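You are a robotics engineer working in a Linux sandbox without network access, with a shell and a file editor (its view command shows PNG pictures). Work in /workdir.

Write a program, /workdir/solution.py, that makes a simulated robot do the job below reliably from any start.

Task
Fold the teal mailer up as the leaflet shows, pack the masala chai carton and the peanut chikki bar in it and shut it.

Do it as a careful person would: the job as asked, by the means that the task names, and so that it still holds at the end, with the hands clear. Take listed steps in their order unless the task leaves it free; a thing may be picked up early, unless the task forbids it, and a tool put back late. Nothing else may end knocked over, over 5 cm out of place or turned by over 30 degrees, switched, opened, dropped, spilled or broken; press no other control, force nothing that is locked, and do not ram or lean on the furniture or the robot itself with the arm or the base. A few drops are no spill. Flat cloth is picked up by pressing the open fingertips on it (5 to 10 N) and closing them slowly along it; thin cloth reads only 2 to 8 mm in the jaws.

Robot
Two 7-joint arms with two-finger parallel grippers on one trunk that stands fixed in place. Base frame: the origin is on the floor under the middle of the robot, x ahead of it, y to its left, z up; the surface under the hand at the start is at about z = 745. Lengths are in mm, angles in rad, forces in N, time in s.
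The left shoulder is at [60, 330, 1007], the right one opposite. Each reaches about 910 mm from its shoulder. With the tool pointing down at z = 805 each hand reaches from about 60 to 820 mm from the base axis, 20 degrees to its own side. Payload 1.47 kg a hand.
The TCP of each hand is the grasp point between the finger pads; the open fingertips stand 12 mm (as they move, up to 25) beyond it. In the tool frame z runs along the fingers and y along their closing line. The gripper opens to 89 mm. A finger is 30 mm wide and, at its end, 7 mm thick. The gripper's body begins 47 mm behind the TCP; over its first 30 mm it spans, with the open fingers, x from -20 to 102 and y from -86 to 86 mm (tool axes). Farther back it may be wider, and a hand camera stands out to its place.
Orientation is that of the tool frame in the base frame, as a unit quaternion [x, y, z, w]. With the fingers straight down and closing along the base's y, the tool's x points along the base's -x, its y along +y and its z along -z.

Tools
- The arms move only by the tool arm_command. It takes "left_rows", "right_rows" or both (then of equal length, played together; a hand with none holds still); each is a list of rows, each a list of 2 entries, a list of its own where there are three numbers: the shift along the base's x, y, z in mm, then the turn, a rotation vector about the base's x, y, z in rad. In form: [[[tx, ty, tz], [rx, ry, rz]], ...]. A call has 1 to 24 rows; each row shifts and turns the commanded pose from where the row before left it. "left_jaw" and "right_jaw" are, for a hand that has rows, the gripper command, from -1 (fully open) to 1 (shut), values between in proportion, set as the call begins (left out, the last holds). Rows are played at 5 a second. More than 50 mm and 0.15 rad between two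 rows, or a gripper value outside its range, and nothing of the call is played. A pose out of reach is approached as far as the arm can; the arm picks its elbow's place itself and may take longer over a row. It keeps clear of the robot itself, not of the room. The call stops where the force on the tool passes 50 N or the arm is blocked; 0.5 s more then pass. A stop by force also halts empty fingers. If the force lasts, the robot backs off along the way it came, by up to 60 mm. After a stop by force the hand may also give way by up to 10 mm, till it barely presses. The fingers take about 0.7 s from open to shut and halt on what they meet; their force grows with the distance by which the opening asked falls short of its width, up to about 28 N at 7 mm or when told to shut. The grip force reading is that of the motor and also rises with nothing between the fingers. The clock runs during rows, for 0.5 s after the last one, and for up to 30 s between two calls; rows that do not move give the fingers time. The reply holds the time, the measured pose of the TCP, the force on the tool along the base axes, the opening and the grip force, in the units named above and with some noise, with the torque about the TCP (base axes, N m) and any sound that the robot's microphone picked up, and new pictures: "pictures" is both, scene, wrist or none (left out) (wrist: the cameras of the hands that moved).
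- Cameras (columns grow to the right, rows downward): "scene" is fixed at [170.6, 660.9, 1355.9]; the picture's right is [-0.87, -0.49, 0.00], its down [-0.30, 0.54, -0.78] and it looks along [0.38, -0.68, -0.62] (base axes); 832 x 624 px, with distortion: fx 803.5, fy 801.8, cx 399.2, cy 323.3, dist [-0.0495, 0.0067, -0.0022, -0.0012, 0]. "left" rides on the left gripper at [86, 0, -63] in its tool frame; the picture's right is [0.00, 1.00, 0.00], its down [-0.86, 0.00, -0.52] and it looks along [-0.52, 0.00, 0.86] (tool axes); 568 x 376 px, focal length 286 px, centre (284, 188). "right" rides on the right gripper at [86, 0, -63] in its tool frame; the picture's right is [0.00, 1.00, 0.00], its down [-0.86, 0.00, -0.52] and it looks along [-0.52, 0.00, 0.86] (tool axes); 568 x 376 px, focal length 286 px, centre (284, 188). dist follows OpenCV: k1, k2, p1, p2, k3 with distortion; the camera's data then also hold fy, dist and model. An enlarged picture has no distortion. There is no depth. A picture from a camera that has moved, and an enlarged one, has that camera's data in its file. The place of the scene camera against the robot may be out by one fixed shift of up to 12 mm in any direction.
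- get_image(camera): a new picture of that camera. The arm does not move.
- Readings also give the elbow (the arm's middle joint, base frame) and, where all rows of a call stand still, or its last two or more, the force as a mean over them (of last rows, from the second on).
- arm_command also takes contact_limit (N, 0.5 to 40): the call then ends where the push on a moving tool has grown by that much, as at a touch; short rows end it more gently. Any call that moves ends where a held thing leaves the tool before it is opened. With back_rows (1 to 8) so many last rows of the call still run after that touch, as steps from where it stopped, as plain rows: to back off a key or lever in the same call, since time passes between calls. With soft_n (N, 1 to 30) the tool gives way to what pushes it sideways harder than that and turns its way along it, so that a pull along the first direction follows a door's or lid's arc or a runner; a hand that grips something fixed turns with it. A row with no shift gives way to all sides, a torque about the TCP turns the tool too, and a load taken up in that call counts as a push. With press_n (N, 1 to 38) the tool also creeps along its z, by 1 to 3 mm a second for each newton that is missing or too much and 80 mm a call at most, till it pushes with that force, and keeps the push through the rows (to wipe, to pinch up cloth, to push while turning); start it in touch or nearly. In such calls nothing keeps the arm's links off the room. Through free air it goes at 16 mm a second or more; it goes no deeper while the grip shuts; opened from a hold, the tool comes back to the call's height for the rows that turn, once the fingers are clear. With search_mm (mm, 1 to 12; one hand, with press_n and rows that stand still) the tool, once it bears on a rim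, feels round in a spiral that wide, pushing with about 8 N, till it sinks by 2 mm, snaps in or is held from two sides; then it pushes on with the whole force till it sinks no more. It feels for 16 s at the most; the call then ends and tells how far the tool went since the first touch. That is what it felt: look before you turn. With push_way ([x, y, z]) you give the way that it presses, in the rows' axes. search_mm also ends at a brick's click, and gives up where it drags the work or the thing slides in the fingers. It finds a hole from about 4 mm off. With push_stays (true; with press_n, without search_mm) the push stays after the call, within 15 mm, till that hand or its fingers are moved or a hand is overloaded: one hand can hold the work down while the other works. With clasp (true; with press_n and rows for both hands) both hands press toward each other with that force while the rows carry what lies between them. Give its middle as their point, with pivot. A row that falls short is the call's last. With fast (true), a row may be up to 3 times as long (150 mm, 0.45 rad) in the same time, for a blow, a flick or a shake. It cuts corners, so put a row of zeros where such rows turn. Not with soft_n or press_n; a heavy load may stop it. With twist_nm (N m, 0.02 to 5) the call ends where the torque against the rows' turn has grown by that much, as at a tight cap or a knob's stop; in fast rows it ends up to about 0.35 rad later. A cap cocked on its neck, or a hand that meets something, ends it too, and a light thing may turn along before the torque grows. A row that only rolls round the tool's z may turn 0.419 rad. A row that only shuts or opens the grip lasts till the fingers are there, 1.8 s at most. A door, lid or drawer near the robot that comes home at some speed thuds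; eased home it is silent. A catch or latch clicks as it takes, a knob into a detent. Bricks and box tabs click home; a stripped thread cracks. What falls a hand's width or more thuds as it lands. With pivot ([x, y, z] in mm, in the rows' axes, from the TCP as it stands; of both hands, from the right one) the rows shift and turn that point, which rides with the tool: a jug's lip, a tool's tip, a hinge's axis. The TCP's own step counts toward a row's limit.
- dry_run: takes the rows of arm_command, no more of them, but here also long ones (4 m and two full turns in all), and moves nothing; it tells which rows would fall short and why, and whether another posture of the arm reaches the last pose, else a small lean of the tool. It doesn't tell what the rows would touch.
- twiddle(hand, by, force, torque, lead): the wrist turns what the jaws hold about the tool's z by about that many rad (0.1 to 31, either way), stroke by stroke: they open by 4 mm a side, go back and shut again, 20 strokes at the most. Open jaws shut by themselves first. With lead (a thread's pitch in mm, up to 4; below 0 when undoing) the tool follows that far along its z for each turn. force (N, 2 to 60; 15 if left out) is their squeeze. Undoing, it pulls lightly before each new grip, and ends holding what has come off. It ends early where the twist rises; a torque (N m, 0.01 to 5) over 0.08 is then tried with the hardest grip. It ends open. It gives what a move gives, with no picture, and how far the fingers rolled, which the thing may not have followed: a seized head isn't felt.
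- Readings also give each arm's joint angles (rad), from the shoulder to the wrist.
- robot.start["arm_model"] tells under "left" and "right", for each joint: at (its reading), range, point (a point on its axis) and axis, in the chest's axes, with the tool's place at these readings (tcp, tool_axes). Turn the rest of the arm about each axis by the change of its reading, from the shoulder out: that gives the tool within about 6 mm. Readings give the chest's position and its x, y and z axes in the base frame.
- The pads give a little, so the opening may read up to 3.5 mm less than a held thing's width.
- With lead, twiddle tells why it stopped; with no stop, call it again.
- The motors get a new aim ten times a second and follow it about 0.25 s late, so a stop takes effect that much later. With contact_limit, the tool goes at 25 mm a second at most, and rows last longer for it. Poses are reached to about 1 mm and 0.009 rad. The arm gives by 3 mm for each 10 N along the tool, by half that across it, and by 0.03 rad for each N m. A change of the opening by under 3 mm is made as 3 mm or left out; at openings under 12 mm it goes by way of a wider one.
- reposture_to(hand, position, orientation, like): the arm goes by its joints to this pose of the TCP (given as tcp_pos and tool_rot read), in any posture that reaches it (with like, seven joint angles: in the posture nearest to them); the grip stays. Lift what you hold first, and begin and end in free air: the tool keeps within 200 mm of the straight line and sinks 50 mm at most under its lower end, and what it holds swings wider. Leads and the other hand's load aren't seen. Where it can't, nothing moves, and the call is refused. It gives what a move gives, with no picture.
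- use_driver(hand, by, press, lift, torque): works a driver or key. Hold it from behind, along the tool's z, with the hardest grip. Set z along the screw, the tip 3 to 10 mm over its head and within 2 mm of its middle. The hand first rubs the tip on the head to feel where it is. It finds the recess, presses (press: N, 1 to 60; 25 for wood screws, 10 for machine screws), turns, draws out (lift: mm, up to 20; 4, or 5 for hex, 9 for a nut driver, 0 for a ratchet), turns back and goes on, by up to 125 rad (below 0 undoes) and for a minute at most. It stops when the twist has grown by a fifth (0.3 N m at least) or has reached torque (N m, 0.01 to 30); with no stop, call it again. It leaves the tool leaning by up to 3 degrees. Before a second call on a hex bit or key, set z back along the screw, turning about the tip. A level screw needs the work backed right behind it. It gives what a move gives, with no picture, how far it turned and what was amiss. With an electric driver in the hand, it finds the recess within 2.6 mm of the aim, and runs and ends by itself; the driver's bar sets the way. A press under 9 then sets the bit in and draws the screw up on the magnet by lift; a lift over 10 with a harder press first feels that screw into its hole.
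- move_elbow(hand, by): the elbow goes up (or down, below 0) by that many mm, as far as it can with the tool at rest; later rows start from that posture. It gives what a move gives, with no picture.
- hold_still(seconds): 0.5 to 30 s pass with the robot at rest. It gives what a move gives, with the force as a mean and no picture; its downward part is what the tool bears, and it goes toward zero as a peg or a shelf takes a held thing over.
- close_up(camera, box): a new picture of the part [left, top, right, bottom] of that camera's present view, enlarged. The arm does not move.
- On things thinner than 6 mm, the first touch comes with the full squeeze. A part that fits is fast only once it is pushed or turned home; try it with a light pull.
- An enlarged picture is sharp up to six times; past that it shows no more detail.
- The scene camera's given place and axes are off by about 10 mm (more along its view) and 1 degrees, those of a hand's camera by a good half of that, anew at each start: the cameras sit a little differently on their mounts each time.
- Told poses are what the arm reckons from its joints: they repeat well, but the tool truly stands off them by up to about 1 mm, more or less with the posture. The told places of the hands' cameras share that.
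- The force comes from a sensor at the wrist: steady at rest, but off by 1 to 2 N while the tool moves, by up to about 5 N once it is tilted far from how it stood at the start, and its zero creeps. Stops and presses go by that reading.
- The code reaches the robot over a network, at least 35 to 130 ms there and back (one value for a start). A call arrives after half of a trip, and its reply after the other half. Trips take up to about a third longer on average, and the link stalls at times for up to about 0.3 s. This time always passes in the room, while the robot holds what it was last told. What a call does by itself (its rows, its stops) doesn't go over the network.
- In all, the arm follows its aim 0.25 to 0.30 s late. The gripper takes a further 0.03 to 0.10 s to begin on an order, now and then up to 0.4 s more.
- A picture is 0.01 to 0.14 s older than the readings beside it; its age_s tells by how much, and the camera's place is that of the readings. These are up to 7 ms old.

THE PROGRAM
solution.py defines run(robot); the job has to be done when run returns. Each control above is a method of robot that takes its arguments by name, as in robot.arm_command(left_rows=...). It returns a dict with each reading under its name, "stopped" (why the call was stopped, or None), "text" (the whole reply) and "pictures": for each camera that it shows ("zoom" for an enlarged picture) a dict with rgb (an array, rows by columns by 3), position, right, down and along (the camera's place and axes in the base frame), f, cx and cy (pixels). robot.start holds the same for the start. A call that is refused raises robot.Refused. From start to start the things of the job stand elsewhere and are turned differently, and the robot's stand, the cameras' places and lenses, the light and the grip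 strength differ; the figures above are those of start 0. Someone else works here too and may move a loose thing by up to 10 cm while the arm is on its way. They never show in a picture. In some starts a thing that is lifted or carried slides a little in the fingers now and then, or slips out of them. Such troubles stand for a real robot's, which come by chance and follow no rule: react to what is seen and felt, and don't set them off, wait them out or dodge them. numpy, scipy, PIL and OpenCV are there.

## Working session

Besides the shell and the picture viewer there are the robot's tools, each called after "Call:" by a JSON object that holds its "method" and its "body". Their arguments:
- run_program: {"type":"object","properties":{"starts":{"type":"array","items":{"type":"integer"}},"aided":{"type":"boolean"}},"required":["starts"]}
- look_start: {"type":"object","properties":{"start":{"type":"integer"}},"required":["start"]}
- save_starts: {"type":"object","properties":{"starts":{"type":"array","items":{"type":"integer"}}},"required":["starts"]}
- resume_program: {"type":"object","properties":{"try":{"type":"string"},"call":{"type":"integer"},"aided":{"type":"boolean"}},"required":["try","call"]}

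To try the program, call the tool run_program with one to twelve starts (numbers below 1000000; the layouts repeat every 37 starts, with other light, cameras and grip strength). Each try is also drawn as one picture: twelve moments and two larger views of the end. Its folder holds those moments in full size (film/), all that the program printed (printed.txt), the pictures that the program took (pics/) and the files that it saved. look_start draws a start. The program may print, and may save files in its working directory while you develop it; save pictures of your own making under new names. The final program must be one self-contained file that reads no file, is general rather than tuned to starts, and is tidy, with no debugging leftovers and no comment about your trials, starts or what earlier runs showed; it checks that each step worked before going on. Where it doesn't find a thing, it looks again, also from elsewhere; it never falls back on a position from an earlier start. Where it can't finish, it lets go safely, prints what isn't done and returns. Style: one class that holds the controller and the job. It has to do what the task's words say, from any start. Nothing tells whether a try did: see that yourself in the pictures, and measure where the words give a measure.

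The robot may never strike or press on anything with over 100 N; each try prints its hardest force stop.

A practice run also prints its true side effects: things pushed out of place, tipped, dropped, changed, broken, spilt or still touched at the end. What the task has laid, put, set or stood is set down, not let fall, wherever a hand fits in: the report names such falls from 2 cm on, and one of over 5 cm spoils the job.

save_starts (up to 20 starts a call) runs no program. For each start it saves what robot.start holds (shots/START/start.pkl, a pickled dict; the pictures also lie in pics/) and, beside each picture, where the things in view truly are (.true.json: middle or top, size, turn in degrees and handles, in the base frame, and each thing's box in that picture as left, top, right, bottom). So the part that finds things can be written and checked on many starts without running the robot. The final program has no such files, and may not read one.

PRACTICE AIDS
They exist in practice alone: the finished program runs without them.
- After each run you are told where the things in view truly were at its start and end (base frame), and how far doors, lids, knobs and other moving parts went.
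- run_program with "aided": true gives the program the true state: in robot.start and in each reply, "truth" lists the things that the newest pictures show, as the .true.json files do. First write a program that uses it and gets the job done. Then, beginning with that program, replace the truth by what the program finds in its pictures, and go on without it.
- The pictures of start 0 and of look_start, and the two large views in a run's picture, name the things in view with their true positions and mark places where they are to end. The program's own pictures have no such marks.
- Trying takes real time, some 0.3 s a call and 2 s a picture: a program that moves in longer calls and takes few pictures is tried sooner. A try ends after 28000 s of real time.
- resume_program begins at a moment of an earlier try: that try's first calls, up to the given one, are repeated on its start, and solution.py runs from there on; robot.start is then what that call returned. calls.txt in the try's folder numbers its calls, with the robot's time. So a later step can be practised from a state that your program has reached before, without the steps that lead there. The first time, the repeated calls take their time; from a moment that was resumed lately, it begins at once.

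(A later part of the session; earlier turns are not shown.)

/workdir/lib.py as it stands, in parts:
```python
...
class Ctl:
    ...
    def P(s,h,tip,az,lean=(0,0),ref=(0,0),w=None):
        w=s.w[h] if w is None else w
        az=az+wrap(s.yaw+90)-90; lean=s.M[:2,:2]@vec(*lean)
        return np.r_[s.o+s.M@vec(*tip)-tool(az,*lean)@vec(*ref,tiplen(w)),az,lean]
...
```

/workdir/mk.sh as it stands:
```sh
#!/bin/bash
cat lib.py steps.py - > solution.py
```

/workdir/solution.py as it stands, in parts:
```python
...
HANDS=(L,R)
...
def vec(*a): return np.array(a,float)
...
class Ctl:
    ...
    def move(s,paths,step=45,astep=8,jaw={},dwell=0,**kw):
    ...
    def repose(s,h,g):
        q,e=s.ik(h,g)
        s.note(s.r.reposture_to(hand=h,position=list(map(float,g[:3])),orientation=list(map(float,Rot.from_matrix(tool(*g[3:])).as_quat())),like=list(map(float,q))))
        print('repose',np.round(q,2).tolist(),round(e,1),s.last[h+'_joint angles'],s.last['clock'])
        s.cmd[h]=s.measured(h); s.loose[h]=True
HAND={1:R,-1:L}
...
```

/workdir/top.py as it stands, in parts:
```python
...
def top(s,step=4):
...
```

View /workdir/runs/054_start11/film.png

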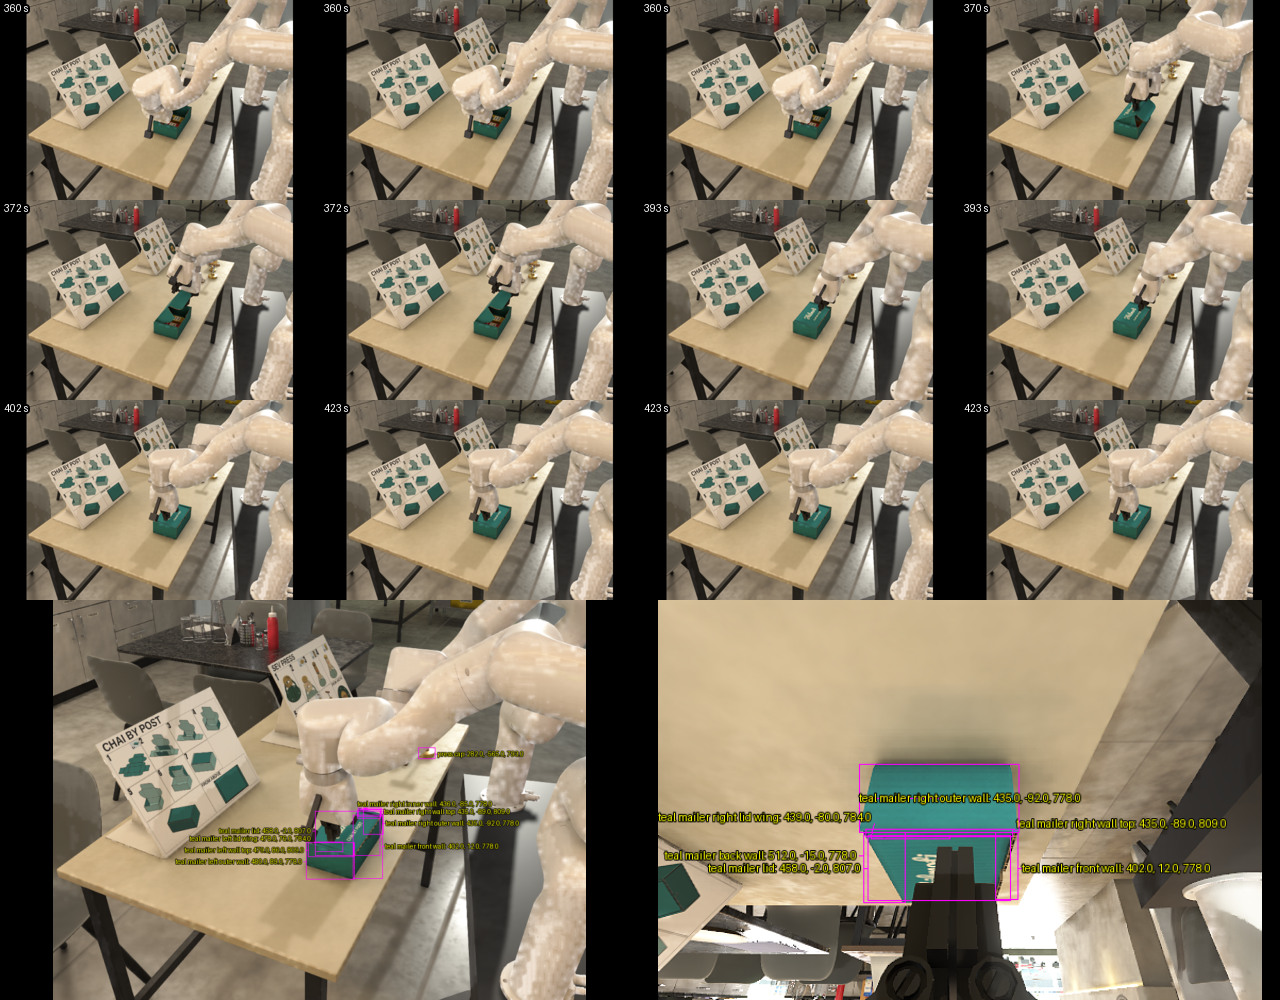

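```bash
cd /workdir; cat top.py; ls runs/054_start11/pics | head -5; python3 - <<'E'
import json,glob,numpy as np
for n in range(37):
    T={}
    for f in glob.glob(f'shots/{n}/pics/*.true.json'):
        d=json.load(open(f))
        for t in (d if isinstance(d,list) else d.get('things',d)): T[t['name']]=t
    m=T['teal mailer']; z=np.exp(-1j*np.radians(m['yaw'])); o=complex(*m['centre'][:2])
    rel=lambda k:(lambda v:f"({v.real:4.0f},{v.imag:4.0f},{(T[k]['yaw']-m['yaw']+90)%180-90:3.0f})")((complex(*T[k]['centre'][:2])-o)*z) if k in T else '-'
    oth=sorted((abs(complex(*t['centre'][:2])-o),k) for k,t in T.items() if not k.startswith(('teal','masala','peanut')))
    print(n,m['centre'][:2],m['yaw']+90,rel('masala chai carton'),rel('peanut chikki bar'),oth[0][1][:14] if oth else '',rel(oth[0][1]) if oth else '', T[oth[0][1]]['foot_top_z'][1]-745 if oth else '')
E
```

```text
import pickle,json,sys,numpy as np,cv2
from PIL import Image
def proj(p,P):
    Q=P-np.array(p['position']); z=Q@np.array(p['along']); x=Q@np.array(p['right'])/z; y=Q@np.array(p['down'])/z
    r2=x*x+y*y
    if 'dist' in p and p['dist'] is not None:
        k1,k2,p1,p2,k3=p['dist']; g=1+k1*r2+k2*r2**2+k3*r2**3
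        x,y=x*g+2*p1*x*y+p2*(r2+2*x*x),y*g+p1*(r2+2*y*y)+2*p2*x*y
    u=x*p['f']+p['cx']; v=y*p.get('fy',p['f'])+p['cy']
    h,w=p['rgb'].shape[:2]
    return u,v,(z>50)&(u>0)&(v>0)&(u<w-1)&(v<h-1)&(r2<2.5)
def top(s,step=4):
    st=pickle.load(open(f'shots/{s}/start.pkl','rb'))
    Y,X=np.meshgrid(np.arange(750,-750,-step),np.arange(1150,150,-step))
    P=np.stack([X,Y,X*0+746.],-1); im=np.zeros(X.shape+(3,),np.uint8)
    for c in ['left','right','scene']:
        p=st['pictures'][c]; u,v,ok=proj(p,P)
        w=cv2.remap(p['rgb'],u.astype('f'),v.astype('f'),cv2.INTER_LINEAR); im[ok]=w[ok]
    th={}
    for c in ['scene','left','right']:
        for t in json.load(open(f'shots/{s}/pics/000_{c}.true.json'))['things']: th[t['name']]=t
    def px(q): return (int((750-q[1])/step),int((1150-q[0])/step))
    def box(t,col,lo=None):
        a=np.radians(t['yaw']); R=np.array([[np.cos(a),-np.sin(a)],[np.sin(a),np.cos(a)]]); sx,sy=np.array(t['size'][:2])/2
        pts=lo if lo is not None else [(-sx,-sy),(sx,-sy),(sx,sy),(-sx,sy)]
        cv2.polylines(im,[np.array([px(t['centre'][:2]+R@q) for q in np.array(pts,float)])],True,col,1)
    for n,t in th.items():
        if n=='teal mailer': box(t,(255,255,255),[(-142,-119),(142,-119),(142,-56),(226,-56),(226,56),(142,56),(135,205),(76,285),(-76,285),(-135,205),(-142,56),(-226,56),(-226,-56),(-142,-56)])
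        elif 'teal mailer' not in n and 'yaw' in t and 'size' in t: box(t,(0,255,255))
    for q in ([500,0],): cv2.drawMarker(im,px(q),(255,0,255),cv2.MARKER_CROSS,10)
    cv2.putText(im,str(s),(5,20),0,0.7,(255,255,0),2)
    return im
if __name__=='__main__':
    ss=list(map(int,sys.argv[1:])); ims=[top(s) for s in ss]
    while len(ims)%5: ims.append(ims[0]*0)
    Image.fromarray(np.vstack([np.hstack(ims[i:i+5]) for i in range(0,len(ims),5)])).save('v/a.png')
283_left.json
283_left.png
284_scene.json
284_scene.png
285_right.json
0 [467.0, 63.0] -14.0 (-298, -18,-28) ( 245, 156,  1)   
1 [499.0, 17.0] -1.0 (-298,  48,  7) ( 377, -70, 77)   
2 [551.0, 100.0] -11.0 (-238,-146,-86) ( 265, 115,-83) steel gathiya  ( 399, 164,-67) 24.0
3 [430.0, 121.0] 10.0 (-293,  51, 35) ( 273,  34,-68)   
4 [551.0, -55.0] 22.0 (-314, 196,-49) ( 306, -27,-25) steel gathiya  ( 393,-163, 70) 24.0
5 [576.0, 81.0] 88.0 (-190, 312,-31) ( 170,-129,-78) steel gathiya  (  33,-422, 13) 24.0
6 [558.0, -160.0] -83.0 ( -47,-224, 45) (  86, 327,-50)   
7 [573.0, 71.0] 4.0 (-265,  99,-56) ( 378,  44, 71)   
8 [525.0, -143.0] 9.0 (-214, 183,-31) ( 367,-193, -7) steel gathiya  ( 470,-156, 70) 24.0
9 [630.0, 253.0] 219.0 ( 288, 110, 80) (-228, 231,-21)   
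10 [490.0, -145.0] 113.0 ( 274, 242,-20) (  48,-306,-76)   
11 [475.0, -18.0] -19.0 (-280, -92, 46) ( 209, 173,-27) steel gathiya  ( 488,  56,-84) 24.0
12 [501.0, -71.0] 2.0 (-270, 222, 69) ( 308,  66, 35) die rest ( 497,   6, -2) 20.0
13 [475.0, 133.0] -3.0 (-273, 157,-35) ( 370, 205, 41)   
14 [626.0, -206.0] 74.0 (-119, 334,-49) ( -32,-303, 27) die rest (   2,-462,-87) 20.0
15 [468.0, -189.0] -25.0 (-316,   1, 28) ( 281, 178,  5)   
16 [515.0, 84.0] -16.0 (-283, -69,-14) ( 245, 159, 30) steel gathiya  ( 401, 189,-66) 24.0
17 [575.0, 19.0] -9.0 (-339, 117,-32) ( 169, 240,  9) steel gathiya  ( 476, 149,-72) 24.0
18 [564.0, -215.0] 8.0 (-235, 137,-56) ( 278, -92,-52) steel gathiya  ( 443,-175, 69) 24.0
19 [600.0, -124.0] -23.0 (-257,-116, 63) ( 226, 210,-11) steel gathiya  ( 444, 126,-75) 24.0
20 [566.0, 132.0] 20.0 (-304, 113, 68) ( 310,-129,-48)   
21 [548.0, 174.0] 25.0 (-140, 322,-86) ( 316,-153, 44)   
22 [504.0, 25.0] 20.0 (-270,  -9, 24) ( 329, -42,-77)   
23 [534.0, 1.0] 7.0 (-300,  -8, 35) ( 312, -50, 65) steel gathiya  ( 488, -54, 83) 24.0
24 [439.0, 132.0] 29.0 (-232, 184,-41) ( 353,  92,-35)   
25 [441.0, 142.0] 10.0 (-306,  20,  3) ( 288,  96,-37)   
26 [559.0, -95.0] 17.0 (-268,  81, 47) ( 213, 132, 29) steel gathiya  ( 444,-128, 68) 24.0
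27 [482.0, 11.0] 148.0 ( 218, 232,-20) ( -86,-296, -9) leaflet ( 293,-195, 38) 265.0
28 [538.0, -146.0] 4.0 (-266, 210, 32) ( 266, 129,-52) steel gathiya  ( 464, -75, 75) 24.0
29 [463.0, 126.0] 22.0 (-188, 204, 12) ( 272, 178,-53) steel gathiya  ( 462, -89, 76) 24.0
30 [592.0, 90.0] -19.0 (-199,-178, 86) ( 382,  51,  6) steel gathiya  ( 501, 158,-69) 24.0
31 [540.0, 56.0] -10.0 (-321,  44,-79) ( 280,  17, 27)   
32 [567.0, -124.0] -22.0 (-315,  67, 67) ( 167, 169, 12) steel gathiya  ( 479,  77,-82) 24.0
33 [531.0, -119.0] 36.0 (-248, 138, 42) ( 207,-175, 14) steel gathiya  ( 340,-265, 54) 24.0
34 [558.0, 47.0] 27.0 (-254, 184, -8) ( 263,  86, 75) steel gathiya  ( 427,-136, 73) 24.0
35 [474.0, 13.0] 31.0 (-121, 338, 75) ( 329,-131, 49) steel gathiya  ( 404,-243, 55) 24.0
36 [566.0, 167.0] 5.0 (-255, 124,-43) ( 304, -37, -2)   
```

```bash
cd /workdir; python3 - <<'E'
from top import *
ims=[top(s,2.6) for s in (5,6,9,10,14,27,33,21,18)]
Image.fromarray(np.vstack([np.hstack(ims[i:i+3]) for i in range(0,9,3)])).save('v/a.png')
E
```

```text
(no output)
```

View /workdir/v/a.png

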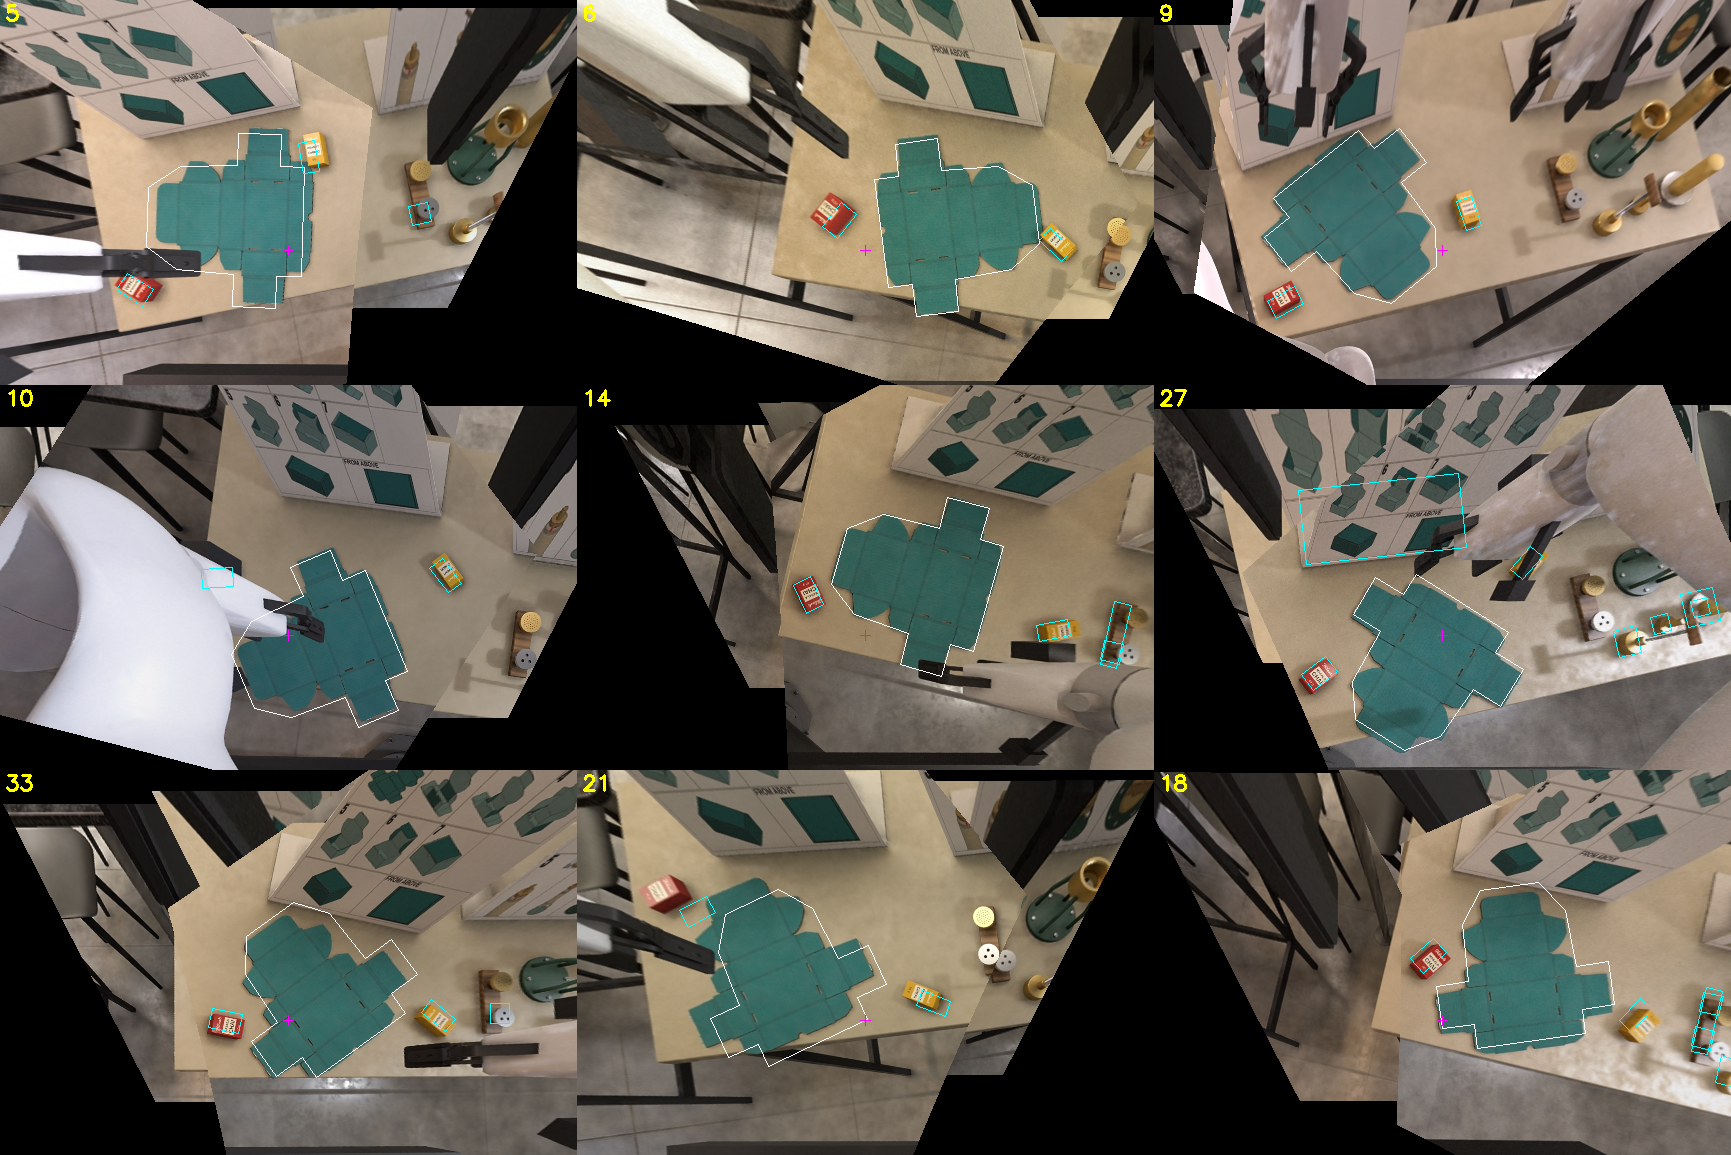

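```bash
cd /workdir; python3 - <<'E'
import pickle,numpy as np,glob,json
np.set_printoptions(precision=2,suppress=True,linewidth=200)
st=pickle.load(open('shots/11/start.pkl','rb'))
for h in('left','right'):
    m=st['arm_model'][h]; print(h,m['range']); print(m['point'],m['tcp'])
print({k:v for k,v in st['pictures']['left'].items() if k!='rgb'})
for r in (46,47,48,49,52,54):
    try: q=np.loadtxt(f'runs/0{r}_start11/q.txt')
    except Exception as e: print(r,e); continue
    print(r,'L',q[:,1:8].min(0),q[:,1:8].max(0)); print('   R',q[:,15:22].min(0),q[:,15:22].max(0))
zs=set();fs=[];P=[]
for n in range(37):
    s=pickle.load(open(f'shots/{n}/start.pkl','rb')); fs.append([s['pictures'][h]['f'] for h in('left','right')]); P.append(s['left_tcp_pos']+s['right_tcp_pos']+s['chest position']+[s['left_joint angles'][6],s['right_joint angles'][6]])
    for f in glob.glob(f'shots/{n}/pics/*.true.json'):
        for t in json.load(open(f))['things']:
            if t['name']=='teal mailer': zs.add((t['foot_top_z'][0],tuple(t['size'])))
            if t['name'][:4] in('masa','pean'): zs.add(tuple(t['size']))
    assert 'dist' not in s['pictures']['left'] and 'dist' not in s['pictures']['right'],n
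print(zs,np.min(fs),np.max(fs)); print(np.min(P,0),np.max(P,0))
E
```

```text
left [[-3.05433, 3.05433], [-2.02458, 2.05949], [-3.05433, 3.05433], [-0.05236, 3.15905], [-3.05433, 3.05433], [-1.65806, 3.10669], [-3.05433, 3.05433]]
[[60.0, 330.0, 0.0], [60.0, 330.0, 0.0], [16.9, 460.4, 258.8], [60.2, 437.5, 277.6], [353.7, 249.4, 320.1], [353.7, 249.4, 320.1], [414.8, 204.3, 223.1]] [414.8, 204.5, 73.3]
right [[-3.05433, 3.05433], [-2.02458, 2.05949], [-3.05433, 3.05433], [-0.05236, 3.15905], [-3.05433, 3.05433], [-1.65806, 3.10669], [-3.05433, 3.05433]]
[[60.0, -330.0, 0.0], [60.0, -330.0, 0.0], [126.9, -523.0, 210.1], [174.2, -500.8, 215.4], [480.2, -328.8, 224.0], [480.2, -328.8, 224.0], [539.9, -281.9, 127.0]] [539.8, -281.9, -22.8]
{'position': array([ 328.3,  204.4, 1143.5]), 'right': array([0., 1., 0.]), 'down': array([ 0.86, -0.  ,  0.52]), 'along': array([ 0.52,  0.  , -0.86]), 'f': 285.9, 'cx': 284.0, 'cy': 188.0, 'age_s': 0.015}
46 L [-1.27  0.15  0.1   1.82 -1.05  0.56 -3.06] [ 0.08  1.53  1.51  2.55  0.77  1.   -0.54]
   R [-2.11 -0.3   0.27  1.9  -0.69  0.01 -3.06] [ 0.49  1.13  2.31  2.79  1.61  0.67 -1.63]
47 L [ 0.07  0.38  0.38  2.26  0.75  0.57 -2.08] [ 0.07  0.38  0.38  2.26  0.76  0.57 -2.08]
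   R [-2.1   0.16  0.28  2.42 -0.78 -0.68 -2.7 ] [ 0.26  1.07  2.3   2.82  0.16  0.67 -2.12]
48 L [-1.35  0.31  0.37  1.99 -1.9   0.56 -3.06] [ 0.07  1.63  1.58  2.54  0.76  1.09 -1.38]
   R [-2.1  -0.24 -0.14  2.42 -0.74 -0.43 -3.03] [ 0.63  0.97  2.3   2.78  1.72  0.67 -1.68]
49 L [-1.37  0.65  1.18  2.08 -1.82  0.38 -2.21] [-0.41  0.93  1.76  2.5  -0.37  1.05 -1.16]
   R [ 0.56 -0.94 -2.17  2.01 -1.47  0.24 -3.06] [ 2.84  0.13  0.13  2.85  1.51  1.16 -1.02]
52 L [ 0.1  -0.05 -0.03  1.83 -0.5   0.36  0.49] [0.48 0.46 0.28 2.44 1.47 1.19 2.49]
   R [ 0.33 -0.72 -0.44  2.39  0.38  0.2   0.21] [0.74 0.09 0.13 2.81 2.23 0.84 2.  ]
54 L [-0.9  -0.4  -0.03  1.58 -1.07 -0.12  1.01] [0.53 0.43 1.57 2.66 0.7  1.13 3.08]
   R [ 0.33 -0.38 -0.08  2.58  0.41  0.42  1.64] [ 0.42 -0.04  0.13  2.71  0.58  0.67  2.  ]
{(50.0, 80.0, 20.0), (745.0, (186.0, 113.0, 3.0)), (42.0, 80.0, 17.0)} 285.9 285.9
[ 271.    -22.3   980.6   141.5  -722.8   980.     -0.1    -0.1  1006.8    -2.89   -2.64] [ 562.3   670.3  1086.3   556.7   -11.1  1082.5     0.2     0.3  1007.2     2.73    2.81]
```

```bash
cd /workdir; ./mk.sh <<'EOF'
def job(c):
    c.move({h:[np.r_[c.cmd[h][:2],1110,c.cmd[h][3:]]] for h in HANDS},jaw={L:0,R:0})
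    views=[(400,170,1100,165),(540,240,1100,90),(620,170,1100,0),(560,260,1100,-90)]
    pose=lambda g,x,y,z,az:vec(x,-g*y,z,g*az,0,0)
    for g in (1,-1): c.repose(HAND[g],pose(g,*views[0]))
    out=[]
    for v in views:
        c.move({HAND[g]:[pose(g,*v)] for g in (1,-1)},dwell=1,pictures='wrist'); out.append(dict(c.last))
    m=c.o+c.M@vec(0,60,0)
    c.move({HAND[g]:[vec(min(m[0],600)-30,m[1]-g*150,930,-g*60,0,0)] for g in (1,-1)},dwell=1,pictures='wrist'); out.append(dict(c.last))
    pickle.dump((out,c.T),open('survey.pkl','wb'))
EOF
sed -i "s/        print('repose'.*/        pass/" solution.py
```

```text
(no output)
```

Call:
{"method": "run_program", "body": {"starts": [5,6,9,10], "aided": true}}

```text
start 5: the program ran to its end; ended at 17 s after 9 calls; force stops 0; side effects: none; picture: runs/055_start5/film.png
truly, at the start (base frame, mm): teal mailer middle [576.0, 81.0, 746.0], turned -2.0 degrees; masala chai carton middle [397.0, 399.0, 755.0], turned 147.0 degrees; teal mailer inside top [576.0, 85.0, 748.0], turned -2.0 degrees; peanut chikki bar middle [741.0, -54.0, 753.0], turned -80.0 degrees; teal mailer left lid wing middle [476.0, 259.0, 746.0], turned to 0.0 degrees (shut 90.0, open 0.0); teal mailer left front ear middle [459.0, -2.0, 746.0], turned to -0.0 degrees (shut 90.0, open 0.0); teal mailer tuck flap middle [584.0, 338.0, 746.0], turned to -0.0 degrees (shut 90.0, open 0.0); teal mailer front wall middle [573.0, -6.0, 746.0], turned to 0.0 degrees (shut 90.0, open 0.0); teal mailer lid middle [581.0, 256.0, 746.0], turned to -0.0 degrees (shut 90.0, open 0.0); teal mailer left back ear middle [464.0, 171.0, 746.0], turned to 0.0 degrees (shut 90.0, open 0.0); teal mailer left outer wall middle [451.0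, 85.0, 746.0], turned to -0.0 degrees (shut 90.0, open 0.0); teal mailer left wall top middle [416.0, 86.0, 746.0], turned to -0.0 degrees (shut 90.0, open 0.0); teal mailer left inner wall middle [382.0, 87.0, 746.0], turned to 0.0 degrees (shut 90.0, open 0.0); teal mailer back wall middle [579.0, 170.0, 746.0], turned to -0.0 degrees (shut 90.0, open 0.0); steel gathiya die middle [594.0, -342.0, 767.0], turned 11.0 degrees; teal mailer right front ear middle [688.0, -9.0, 746.0], turned to -0.0 degrees (shut 90.0, open 0.0)
truly, at the end (base frame, mm): teal mailer middle [576.0, 81.0, 746.0], turned -2.0 degrees; masala chai carton middle [397.0, 399.0, 755.0], turned 147.0 degrees; teal mailer inside top [576.0, 85.0, 748.0], turned -2.0 degrees; peanut chikki bar middle [741.0, -54.0, 753.0], turned -80.0 degrees; teal mailer front wall middle [573.0, -6.0, 746.0], turned to 0.0 degrees (shut 90.0, open 0.0); teal mailer lid middle [581.0, 256.0, 746.0], turned to -0.0 degrees (shut 90.0, open 0.0); teal mailer tuck flap middle [584.0, 338.0, 746.0], turned to -0.0 degrees (shut 90.0, open 0.0); teal mailer left lid wing middle [476.0, 259.0, 746.0], turned to 0.0 degrees (shut 90.0, open 0.0); teal mailer left front ear middle [459.0, -2.0, 746.0], turned to -0.0 degrees (shut 90.0, open 0.0); teal mailer back wall middle [579.0, 170.0, 746.0], turned to -0.0 degrees (shut 90.0, open 0.0); teal mailer left outer wall middle [451.0, 85.0, 746.0], turned to -0.0 degrees (shut 90.0, open 0.0); teal mailer right front ear middle [688.0, -9.0, 746.0], turned to -0.0 degrees (shut 90.0, open 0.0); teal mailer right lid wing middle [686.0, 253.0, 746.0], turned to 0.0 degrees (shut 90.0, open 0.0); teal mailer left back ear middle [464.0, 171.0, 746.0], turned to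 0.0 degrees (shut 90.0, open 0.0); teal mailer left wall top middle [416.0, 86.0, 746.0], turned to -0.0 degrees (shut 90.0, open 0.0); teal mailer right outer wall middle [701.0, 78.0, 746.0], turned to -0.0 degrees (shut 90.0, open 0.0)
truly, parts that move: teal mailer left lid wing turns from 90 (shut) to 0 (open) degrees: 0 at the start, 0 to 0 on the way, 0 at the end; teal mailer left front ear turns from 90 (shut) to 0 (open) degrees: -0 at the start, -0 to -0 on the way, -0 at the end; teal mailer tuck flap turns from 90 (shut) to 0 (open) degrees: -0 at the start, -0 to -0 on the way, -0 at the end; teal mailer front wall turns from 90 (shut) to 0 (open) degrees: 0 at the start, 0 to 0 on the way, 0 at the end; teal mailer lid turns from 90 (shut) to 0 (open) degrees: -0 at the start, -0 to -0 on the way, -0 at the end; teal mailer left back ear turns from 90 (shut) to 0 (open) degrees: 0 at the start, 0 to 0 on the way, 0 at the end; teal mailer left outer wall turns from 90 (shut) to 0 (open) degrees: -0 at the start, -0 to -0 on the way, -0 at the end; teal mailer left wall top turns from 90 (shut) to 0 (open) degrees: -0 at the start, -0 to -0 on the way, -0 at the end

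start 6: the program ran to its end; ended at 19 s after 9 calls; force stops 0; side effects: none; picture: runs/055_start6/film.png
truly, at the start (base frame, mm): teal mailer middle [558.0, -160.0, 746.0], turned -173.0 degrees; masala chai carton middle [577.0, 68.0, 755.0], turned 52.0 degrees; teal mailer inside top [558.0, -164.0, 748.0], turned -173.0 degrees; peanut chikki bar middle [512.0, -495.0, 753.0], turned 137.0 degrees; teal mailer front wall middle [547.0, -73.0, 746.0], turned to 0.0 degrees (shut 90.0, open 0.0); teal mailer left front ear middle [661.0, -60.0, 746.0], turned to -0.0 degrees (shut 90.0, open 0.0); teal mailer right front ear middle [433.0, -89.0, 746.0], turned to -0.0 degrees (shut 90.0, open 0.0); teal mailer left outer wall middle [682.0, -145.0, 746.0], turned to -0.0 degrees (shut 90.0, open 0.0); teal mailer right lid wing middle [475.0, -347.0, 746.0], turned to 0.0 degrees (shut 90.0, open 0.0); teal mailer right back ear middle [455.0, -260.0, 746.0], turned to 0.0 degrees (shut 90.0, open 0.0); teal mailer left wall top middle [717.0, -140.0, 746.0], turned to 0.0 degrees (shut 90.0, open 0.0); teal mailer right outer wall middle [434.0, -176.0, 746.0], turned to -0.0 degrees (shut 90.0, open 0.0); teal mailer left inner wall middle [751.0, -136.0, 746.0], turned to 0.0 degrees (shut 90.0, open 0.0); teal mailer right wall top middle [399.0, -180.0, 746.0], turned to -0.0 degrees (shut 90.0, open 0.0); teal mailer right inner wall middle [365.0, -184.0, 746.0], turned to -0.0 degrees (shut 90.0, open 0.0); teal mailer lid middle [580.0, -333.0, 746.0], turned to -0.0 degrees (shut 90.0, open 0.0)
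truly, at the end (base frame, mm): teal mailer middle [558.0, -160.0, 746.0], turned -173.0 degrees; masala chai carton middle [577.0, 68.0, 755.0], turned 52.0 degrees; teal mailer inside top [558.0, -164.0, 748.0], turned -173.0 degrees; peanut chikki bar middle [512.0, -495.0, 753.0], turned 137.0 degrees; teal mailer front wall middle [547.0, -73.0, 746.0], turned to 0.0 degrees (shut 90.0, open 0.0); teal mailer lid middle [580.0, -333.0, 746.0], turned to -0.0 degrees (shut 90.0, open 0.0); teal mailer right lid wing middle [475.0, -347.0, 746.0], turned to 0.0 degrees (shut 90.0, open 0.0); teal mailer tuck flap middle [590.0, -415.0, 746.0], turned to -0.0 degrees (shut 90.0, open 0.0); teal mailer right front ear middle [433.0, -89.0, 746.0], turned to -0.0 degrees (shut 90.0, open 0.0); teal mailer back wall middle [569.0, -248.0, 746.0], turned to -0.0 degrees (shut 90.0, open 0.0); teal mailer left front ear middle [661.0, -60.0, 746.0], turned to -0.0 degrees (shut 90.0, open 0.0); teal mailer right back ear middle [455.0, -260.0, 746.0], turned to 0.0 degrees (shut 90.0, open 0.0); teal mailer right outer wall middle [434.0, -176.0, 746.0], turned to -0.0 degrees (shut 90.0, open 0.0); teal mailer left lid wing middle [684.0, -321.0, 746.0], turned to 0.0 degrees (shut 90.0, open 0.0); teal mailer left outer wall middle [682.0, -145.0, 746.0], turned to -0.0 degrees (shut 90.0, open 0.0); teal mailer right wall top middle [399.0, -180.0, 746.0], turned to -0.0 degrees (shut 90.0, open 0.0)
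truly, parts that move: teal mailer front wall turns from 90 (shut) to 0 (open) degrees: 0 at the start, 0 to 0 on the way, 0 at the end; teal mailer left front ear turns from 90 (shut) to 0 (open) degrees: -0 at the start, -0 to -0 on the way, -0 at the end; teal mailer right front ear turns from 90 (shut) to 0 (open) degrees: -0 at the start, -0 to -0 on the way, -0 at the end; teal mailer left outer wall turns from 90 (shut) to 0 (open) degrees: -0 at the start, -0 to -0 on the way, -0 at the end; teal mailer right lid wing turns from 90 (shut) to 0 (open) degrees: 0 at the start, 0 to 0 on the way, 0 at the end; teal mailer right back ear turns from 90 (shut) to 0 (open) degrees: 0 at the start, 0 to 0 on the way, 0 at the end; teal mailer left wall top turns from 90 (shut) to 0 (open) degrees: 0 at the start, 0 to 0 on the way, 0 at the end; teal mailer right outer wall turns from 90 (shut) to 0 (open) degrees: -0 at the start, -0 to -0 on the way, -0 at the end

start 9: the program ran to its end; ended at 20 s after 9 calls; force stops 0; side effects: none; picture: runs/055_start9/film.png
truly, at the start (base frame, mm): teal mailer middle [630.0, 253.0, 746.0], turned 129.0 degrees; masala chai carton middle [363.0, 408.0, 755.0], turned -151.0 degrees; teal mailer inside top [627.0, 251.0, 748.0], turned 129.0 degrees; peanut chikki bar middle [594.0, -69.0, 753.0], turned -72.0 degrees; teal mailer left lid wing middle [560.0, 62.0, 746.0], turned to 0.0 degrees (shut 90.0, open 0.0); teal mailer right inner wall middle [509.0, 404.0, 746.0], turned to 0.0 degrees (shut 90.0, open 0.0); teal mailer right wall top middle [530.0, 378.0, 746.0], turned to 0.0 degrees (shut 90.0, open 0.0); teal mailer right outer wall middle [552.0, 351.0, 746.0], turned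 to -0.0 degrees (shut 90.0, open 0.0); teal mailer left back ear middle [635.0, 109.0, 746.0], turned to 0.0 degrees (shut 90.0, open 0.0); teal mailer right back ear middle [491.0, 289.0, 746.0], turned to 0.0 degrees (shut 90.0, open 0.0); teal mailer tuck flap middle [430.0, 92.0, 746.0], turned to -0.0 degrees (shut 90.0, open 0.0); teal mailer lid middle [494.0, 144.0, 746.0], turned to -0.0 degrees (shut 90.0, open 0.0); teal mailer right front ear middle [626.0, 397.0, 746.0], turned to -0.0 degrees (shut 90.0, open 0.0); teal mailer right lid wing middle [428.0, 226.0, 746.0], turned to 0.0 degrees (shut 90.0, open 0.0); teal mailer back wall middle [561.0, 198.0, 746.0], turned to -0.0 degrees (shut 90.0, open 0.0); teal mailer left inner wall middle [752.0, 102.0, 746.0], turned to 0.0 degrees (shut 90.0, open 0.0)
truly, at the end (base frame, mm): teal mailer middle [630.0, 253.0, 746.0], turned 129.0 degrees; masala chai carton middle [363.0, 408.0, 755.0], turned -151.0 degrees; teal mailer inside top [627.0, 251.0, 748.0], turned 129.0 degrees; peanut chikki bar middle [594.0, -69.0, 753.0], turned -72.0 degrees; teal mailer right outer wall middle [552.0, 351.0, 746.0], turned to -0.0 degrees (shut 90.0, open 0.0); teal mailer left lid wing middle [560.0, 62.0, 746.0], turned to 0.0 degrees (shut 90.0, open 0.0); teal mailer right wall top middle [530.0, 378.0, 746.0], turned to 0.0 degrees (shut 90.0, open 0.0); teal mailer right inner wall middle [509.0, 404.0, 746.0], turned to 0.0 degrees (shut 90.0, open 0.0); teal mailer right front ear middle [626.0, 397.0, 746.0], turned to -0.0 degrees (shut 90.0, open 0.0); teal mailer left back ear middle [635.0, 109.0, 746.0], turned to 0.0 degrees (shut 90.0, open 0.0); teal mailer lid middle [494.0, 144.0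, 746.0], turned to -0.0 degrees (shut 90.0, open 0.0); teal mailer right back ear middle [491.0, 289.0, 746.0], turned to 0.0 degrees (shut 90.0, open 0.0); teal mailer tuck flap middle [430.0, 92.0, 746.0], turned to -0.0 degrees (shut 90.0, open 0.0); teal mailer back wall middle [561.0, 198.0, 746.0], turned to -0.0 degrees (shut 90.0, open 0.0); teal mailer front wall middle [699.0, 308.0, 746.0], turned to 0.0 degrees (shut 90.0, open 0.0); teal mailer left outer wall middle [708.0, 156.0, 746.0], turned to -0.0 degrees (shut 90.0, open 0.0)
truly, parts that move: teal mailer left lid wing turns from 90 (shut) to 0 (open) degrees: 0 at the start, 0 to 0 on the way, 0 at the end; teal mailer right inner wall turns from 90 (shut) to 0 (open) degrees: 0 at the start, 0 to 0 on the way, 0 at the end; teal mailer right wall top turns from 90 (shut) to 0 (open) degrees: 0 at the start, 0 to 0 on the way, 0 at the end; teal mailer right outer wall turns from 90 (shut) to 0 (open) degrees: -0 at the start, -0 to -0 on the way, -0 at the end; teal mailer left back ear turns from 90 (shut) to 0 (open) degrees: 0 at the start, 0 to 0 on the way, 0 at the end; teal mailer right back ear turns from 90 (shut) to 0 (open) degrees: 0 at the start, 0 to 0 on the way, 0 at the end; teal mailer tuck flap turns from 90 (shut) to 0 (open) degrees: -0 at the start, -0 to -0 on the way, -0 at the end; teal mailer lid turns from 90 (shut) to 0 (open) degrees: -0 at the start, -0 to -0 on the way, -0 at the end

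start 10: the program ran to its end; ended at 22 s after 9 calls; force stops 0; side effects: none; picture: runs/055_start10/film.png
truly, at the start (base frame, mm): teal mailer middle [490.0, -145.0, 746.0], turned 23.0 degrees; masala chai carton middle [648.0, 185.0, 755.0], turned -177.0 degrees; teal mailer inside top [488.0, -141.0, 748.0], turned 23.0 degrees; peanut chikki bar middle [654.0, -408.0, 753.0], turned 127.0 degrees; teal mailer left front ear middle [417.0, -269.0, 746.0], turned to -0.0 degrees (shut 90.0, open 0.0); teal mailer left outer wall middle [375.0, -193.0, 746.0], turned to -0.0 degrees (shut 90.0, open 0.0); teal mailer left wall top middle [342.0, -206.0, 746.0], turned to -0.0 degrees (shut 90.0, open 0.0); teal mailer left inner wall middle [311.0, -219.0, 746.0], turned to -0.0 degrees (shut 90.0, open 0.0); teal mailer front wall middle [524.0, -226.0, 746.0], turned to 0.0 degrees (shut 90.0, open 0.0); teal mailer left back ear middle [351.0, -109.0, 746.0], turned to 0.0 degrees (shut 90.0, open 0.0); teal mailer back wall middle [456.0, -63.0, 746.0], turned to -0.0 degrees (shut 90.0, open 0.0); teal mailer left lid wing middle [326.0, -24.0, 746.0], turned to 0.0 degrees (shut 90.0, open 0.0); teal mailer right front ear middle [629.0, -180.0, 746.0], turned to -0.0 degrees (shut 90.0, open 0.0); teal mailer right outer wall middle [605.0, -97.0, 746.0], turned to -0.0 degrees (shut 90.0, open 0.0); teal mailer lid middle [423.0, 17.0, 746.0], turned to -0.0 degrees (shut 90.0, open 0.0); teal mailer right back ear middle [563.0, -20.0, 746.0], turned to 0.0 degrees (shut 90.0, open 0.0)
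truly, at the end (base frame, mm): teal mailer middle [490.0, -145.0, 746.0], turned 23.0 degrees; masala chai carton middle [648.0, 185.0, 755.0], turned -177.0 degrees; teal mailer inside top [488.0, -141.0, 748.0], turned 23.0 degrees; peanut chikki bar middle [654.0, -408.0, 753.0], turned 127.0 degrees; teal mailer left front ear middle [417.0, -269.0, 746.0], turned to -0.0 degrees (shut 90.0, open 0.0); teal mailer lid middle [423.0, 17.0, 746.0], turned to -0.0 degrees (shut 90.0, open 0.0); teal mailer tuck flap middle [391.0, 93.0, 746.0], turned to -0.0 degrees (shut 90.0, open 0.0); teal mailer left outer wall middle [375.0, -193.0, 746.0], turned to -0.0 degrees (shut 90.0, open 0.0); teal mailer right lid wing middle [520.0, 57.0, 746.0], turned to 0.0 degrees (shut 90.0, open 0.0); teal mailer front wall middle [524.0, -226.0, 746.0], turned to 0.0 degrees (shut 90.0, open 0.0); teal mailer left wall top middle [342.0, -206.0, 746.0], turned to -0.0 degrees (shut 90.0, open 0.0); teal mailer back wall middle [456.0, -63.0, 746.0], turned to -0.0 degrees (shut 90.0, open 0.0); teal mailer left inner wall middle [311.0, -219.0, 746.0], turned to -0.0 degrees (shut 90.0, open 0.0); teal mailer left lid wing middle [326.0, -24.0, 746.0], turned to 0.0 degrees (shut 90.0, open 0.0); teal mailer right back ear middle [563.0, -20.0, 746.0], turned to 0.0 degrees (shut 90.0, open 0.0); teal mailer left back ear middle [351.0, -109.0, 746.0], turned to 0.0 degrees (shut 90.0, open 0.0)
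truly, parts that move: teal mailer left front ear turns from 90 (shut) to 0 (open) degrees: -0 at the start, -0 to -0 on the way, -0 at the end; teal mailer left outer wall turns from 90 (shut) to 0 (open) degrees: -0 at the start, -0 to -0 on the way, -0 at the end; teal mailer left wall top turns from 90 (shut) to 0 (open) degrees: -0 at the start, -0 to -0 on the way, -0 at the end; teal mailer left inner wall turns from 90 (shut) to 0 (open) degrees: -0 at the start, -0 to -0 on the way, -0 at the end; teal mailer front wall turns from 90 (shut) to 0 (open) degrees: 0 at the start, 0 to 0 on the way, 0 at the end; teal mailer left back ear turns from 90 (shut) to 0 (open) degrees: 0 at the start, 0 to 0 on the way, 0 at the end; teal mailer back wall turns from 90 (shut) to 0 (open) degrees: -0 at the start, -0 to -0 on the way, -0 at the end; teal mailer left lid wing turns from 90 (shut) to 0 (open) degrees: 0 at the start, 0 to 0 on the way, 0 at the end
```

```bash
cd /workdir; ls -l --time-style=full-iso runs/055_*/{solution.py,survey.pkl} | cut -d' ' -f7-; python3 - <<'E'
import pickle,numpy as np,cv2
rows=[]
for s in (5,9):
    out,T=pickle.load(open(f'runs/055_start{s}/survey.pkl','rb'))
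    for h in('left','right'): rows.append(np.hstack([o['pictures'][h]['rgb'] for o in out]))
cv2.imwrite('v/a.png',cv2.resize(np.vstack(rows),None,fx=.68,fy=.68,interpolation=cv2.INTER_AREA)[...,::-1])
E
```

```text
21035 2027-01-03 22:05:28.662948410 +0000 runs/055_start10/solution.py
22:06:09.599149470 +0000 runs/055_start10/survey.pkl
21035 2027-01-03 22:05:30.457438023 +0000 runs/055_start5/solution.py
22:06:00.763707758 +0000 runs/055_start5/survey.pkl
21035 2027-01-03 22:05:29.899203814 +0000 runs/055_start6/solution.py
22:06:02.285667709 +0000 runs/055_start6/survey.pkl
21035 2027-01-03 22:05:29.895715922 +0000 runs/055_start9/solution.py
22:06:06.149152262 +0000 runs/055_start9/survey.pkl
```

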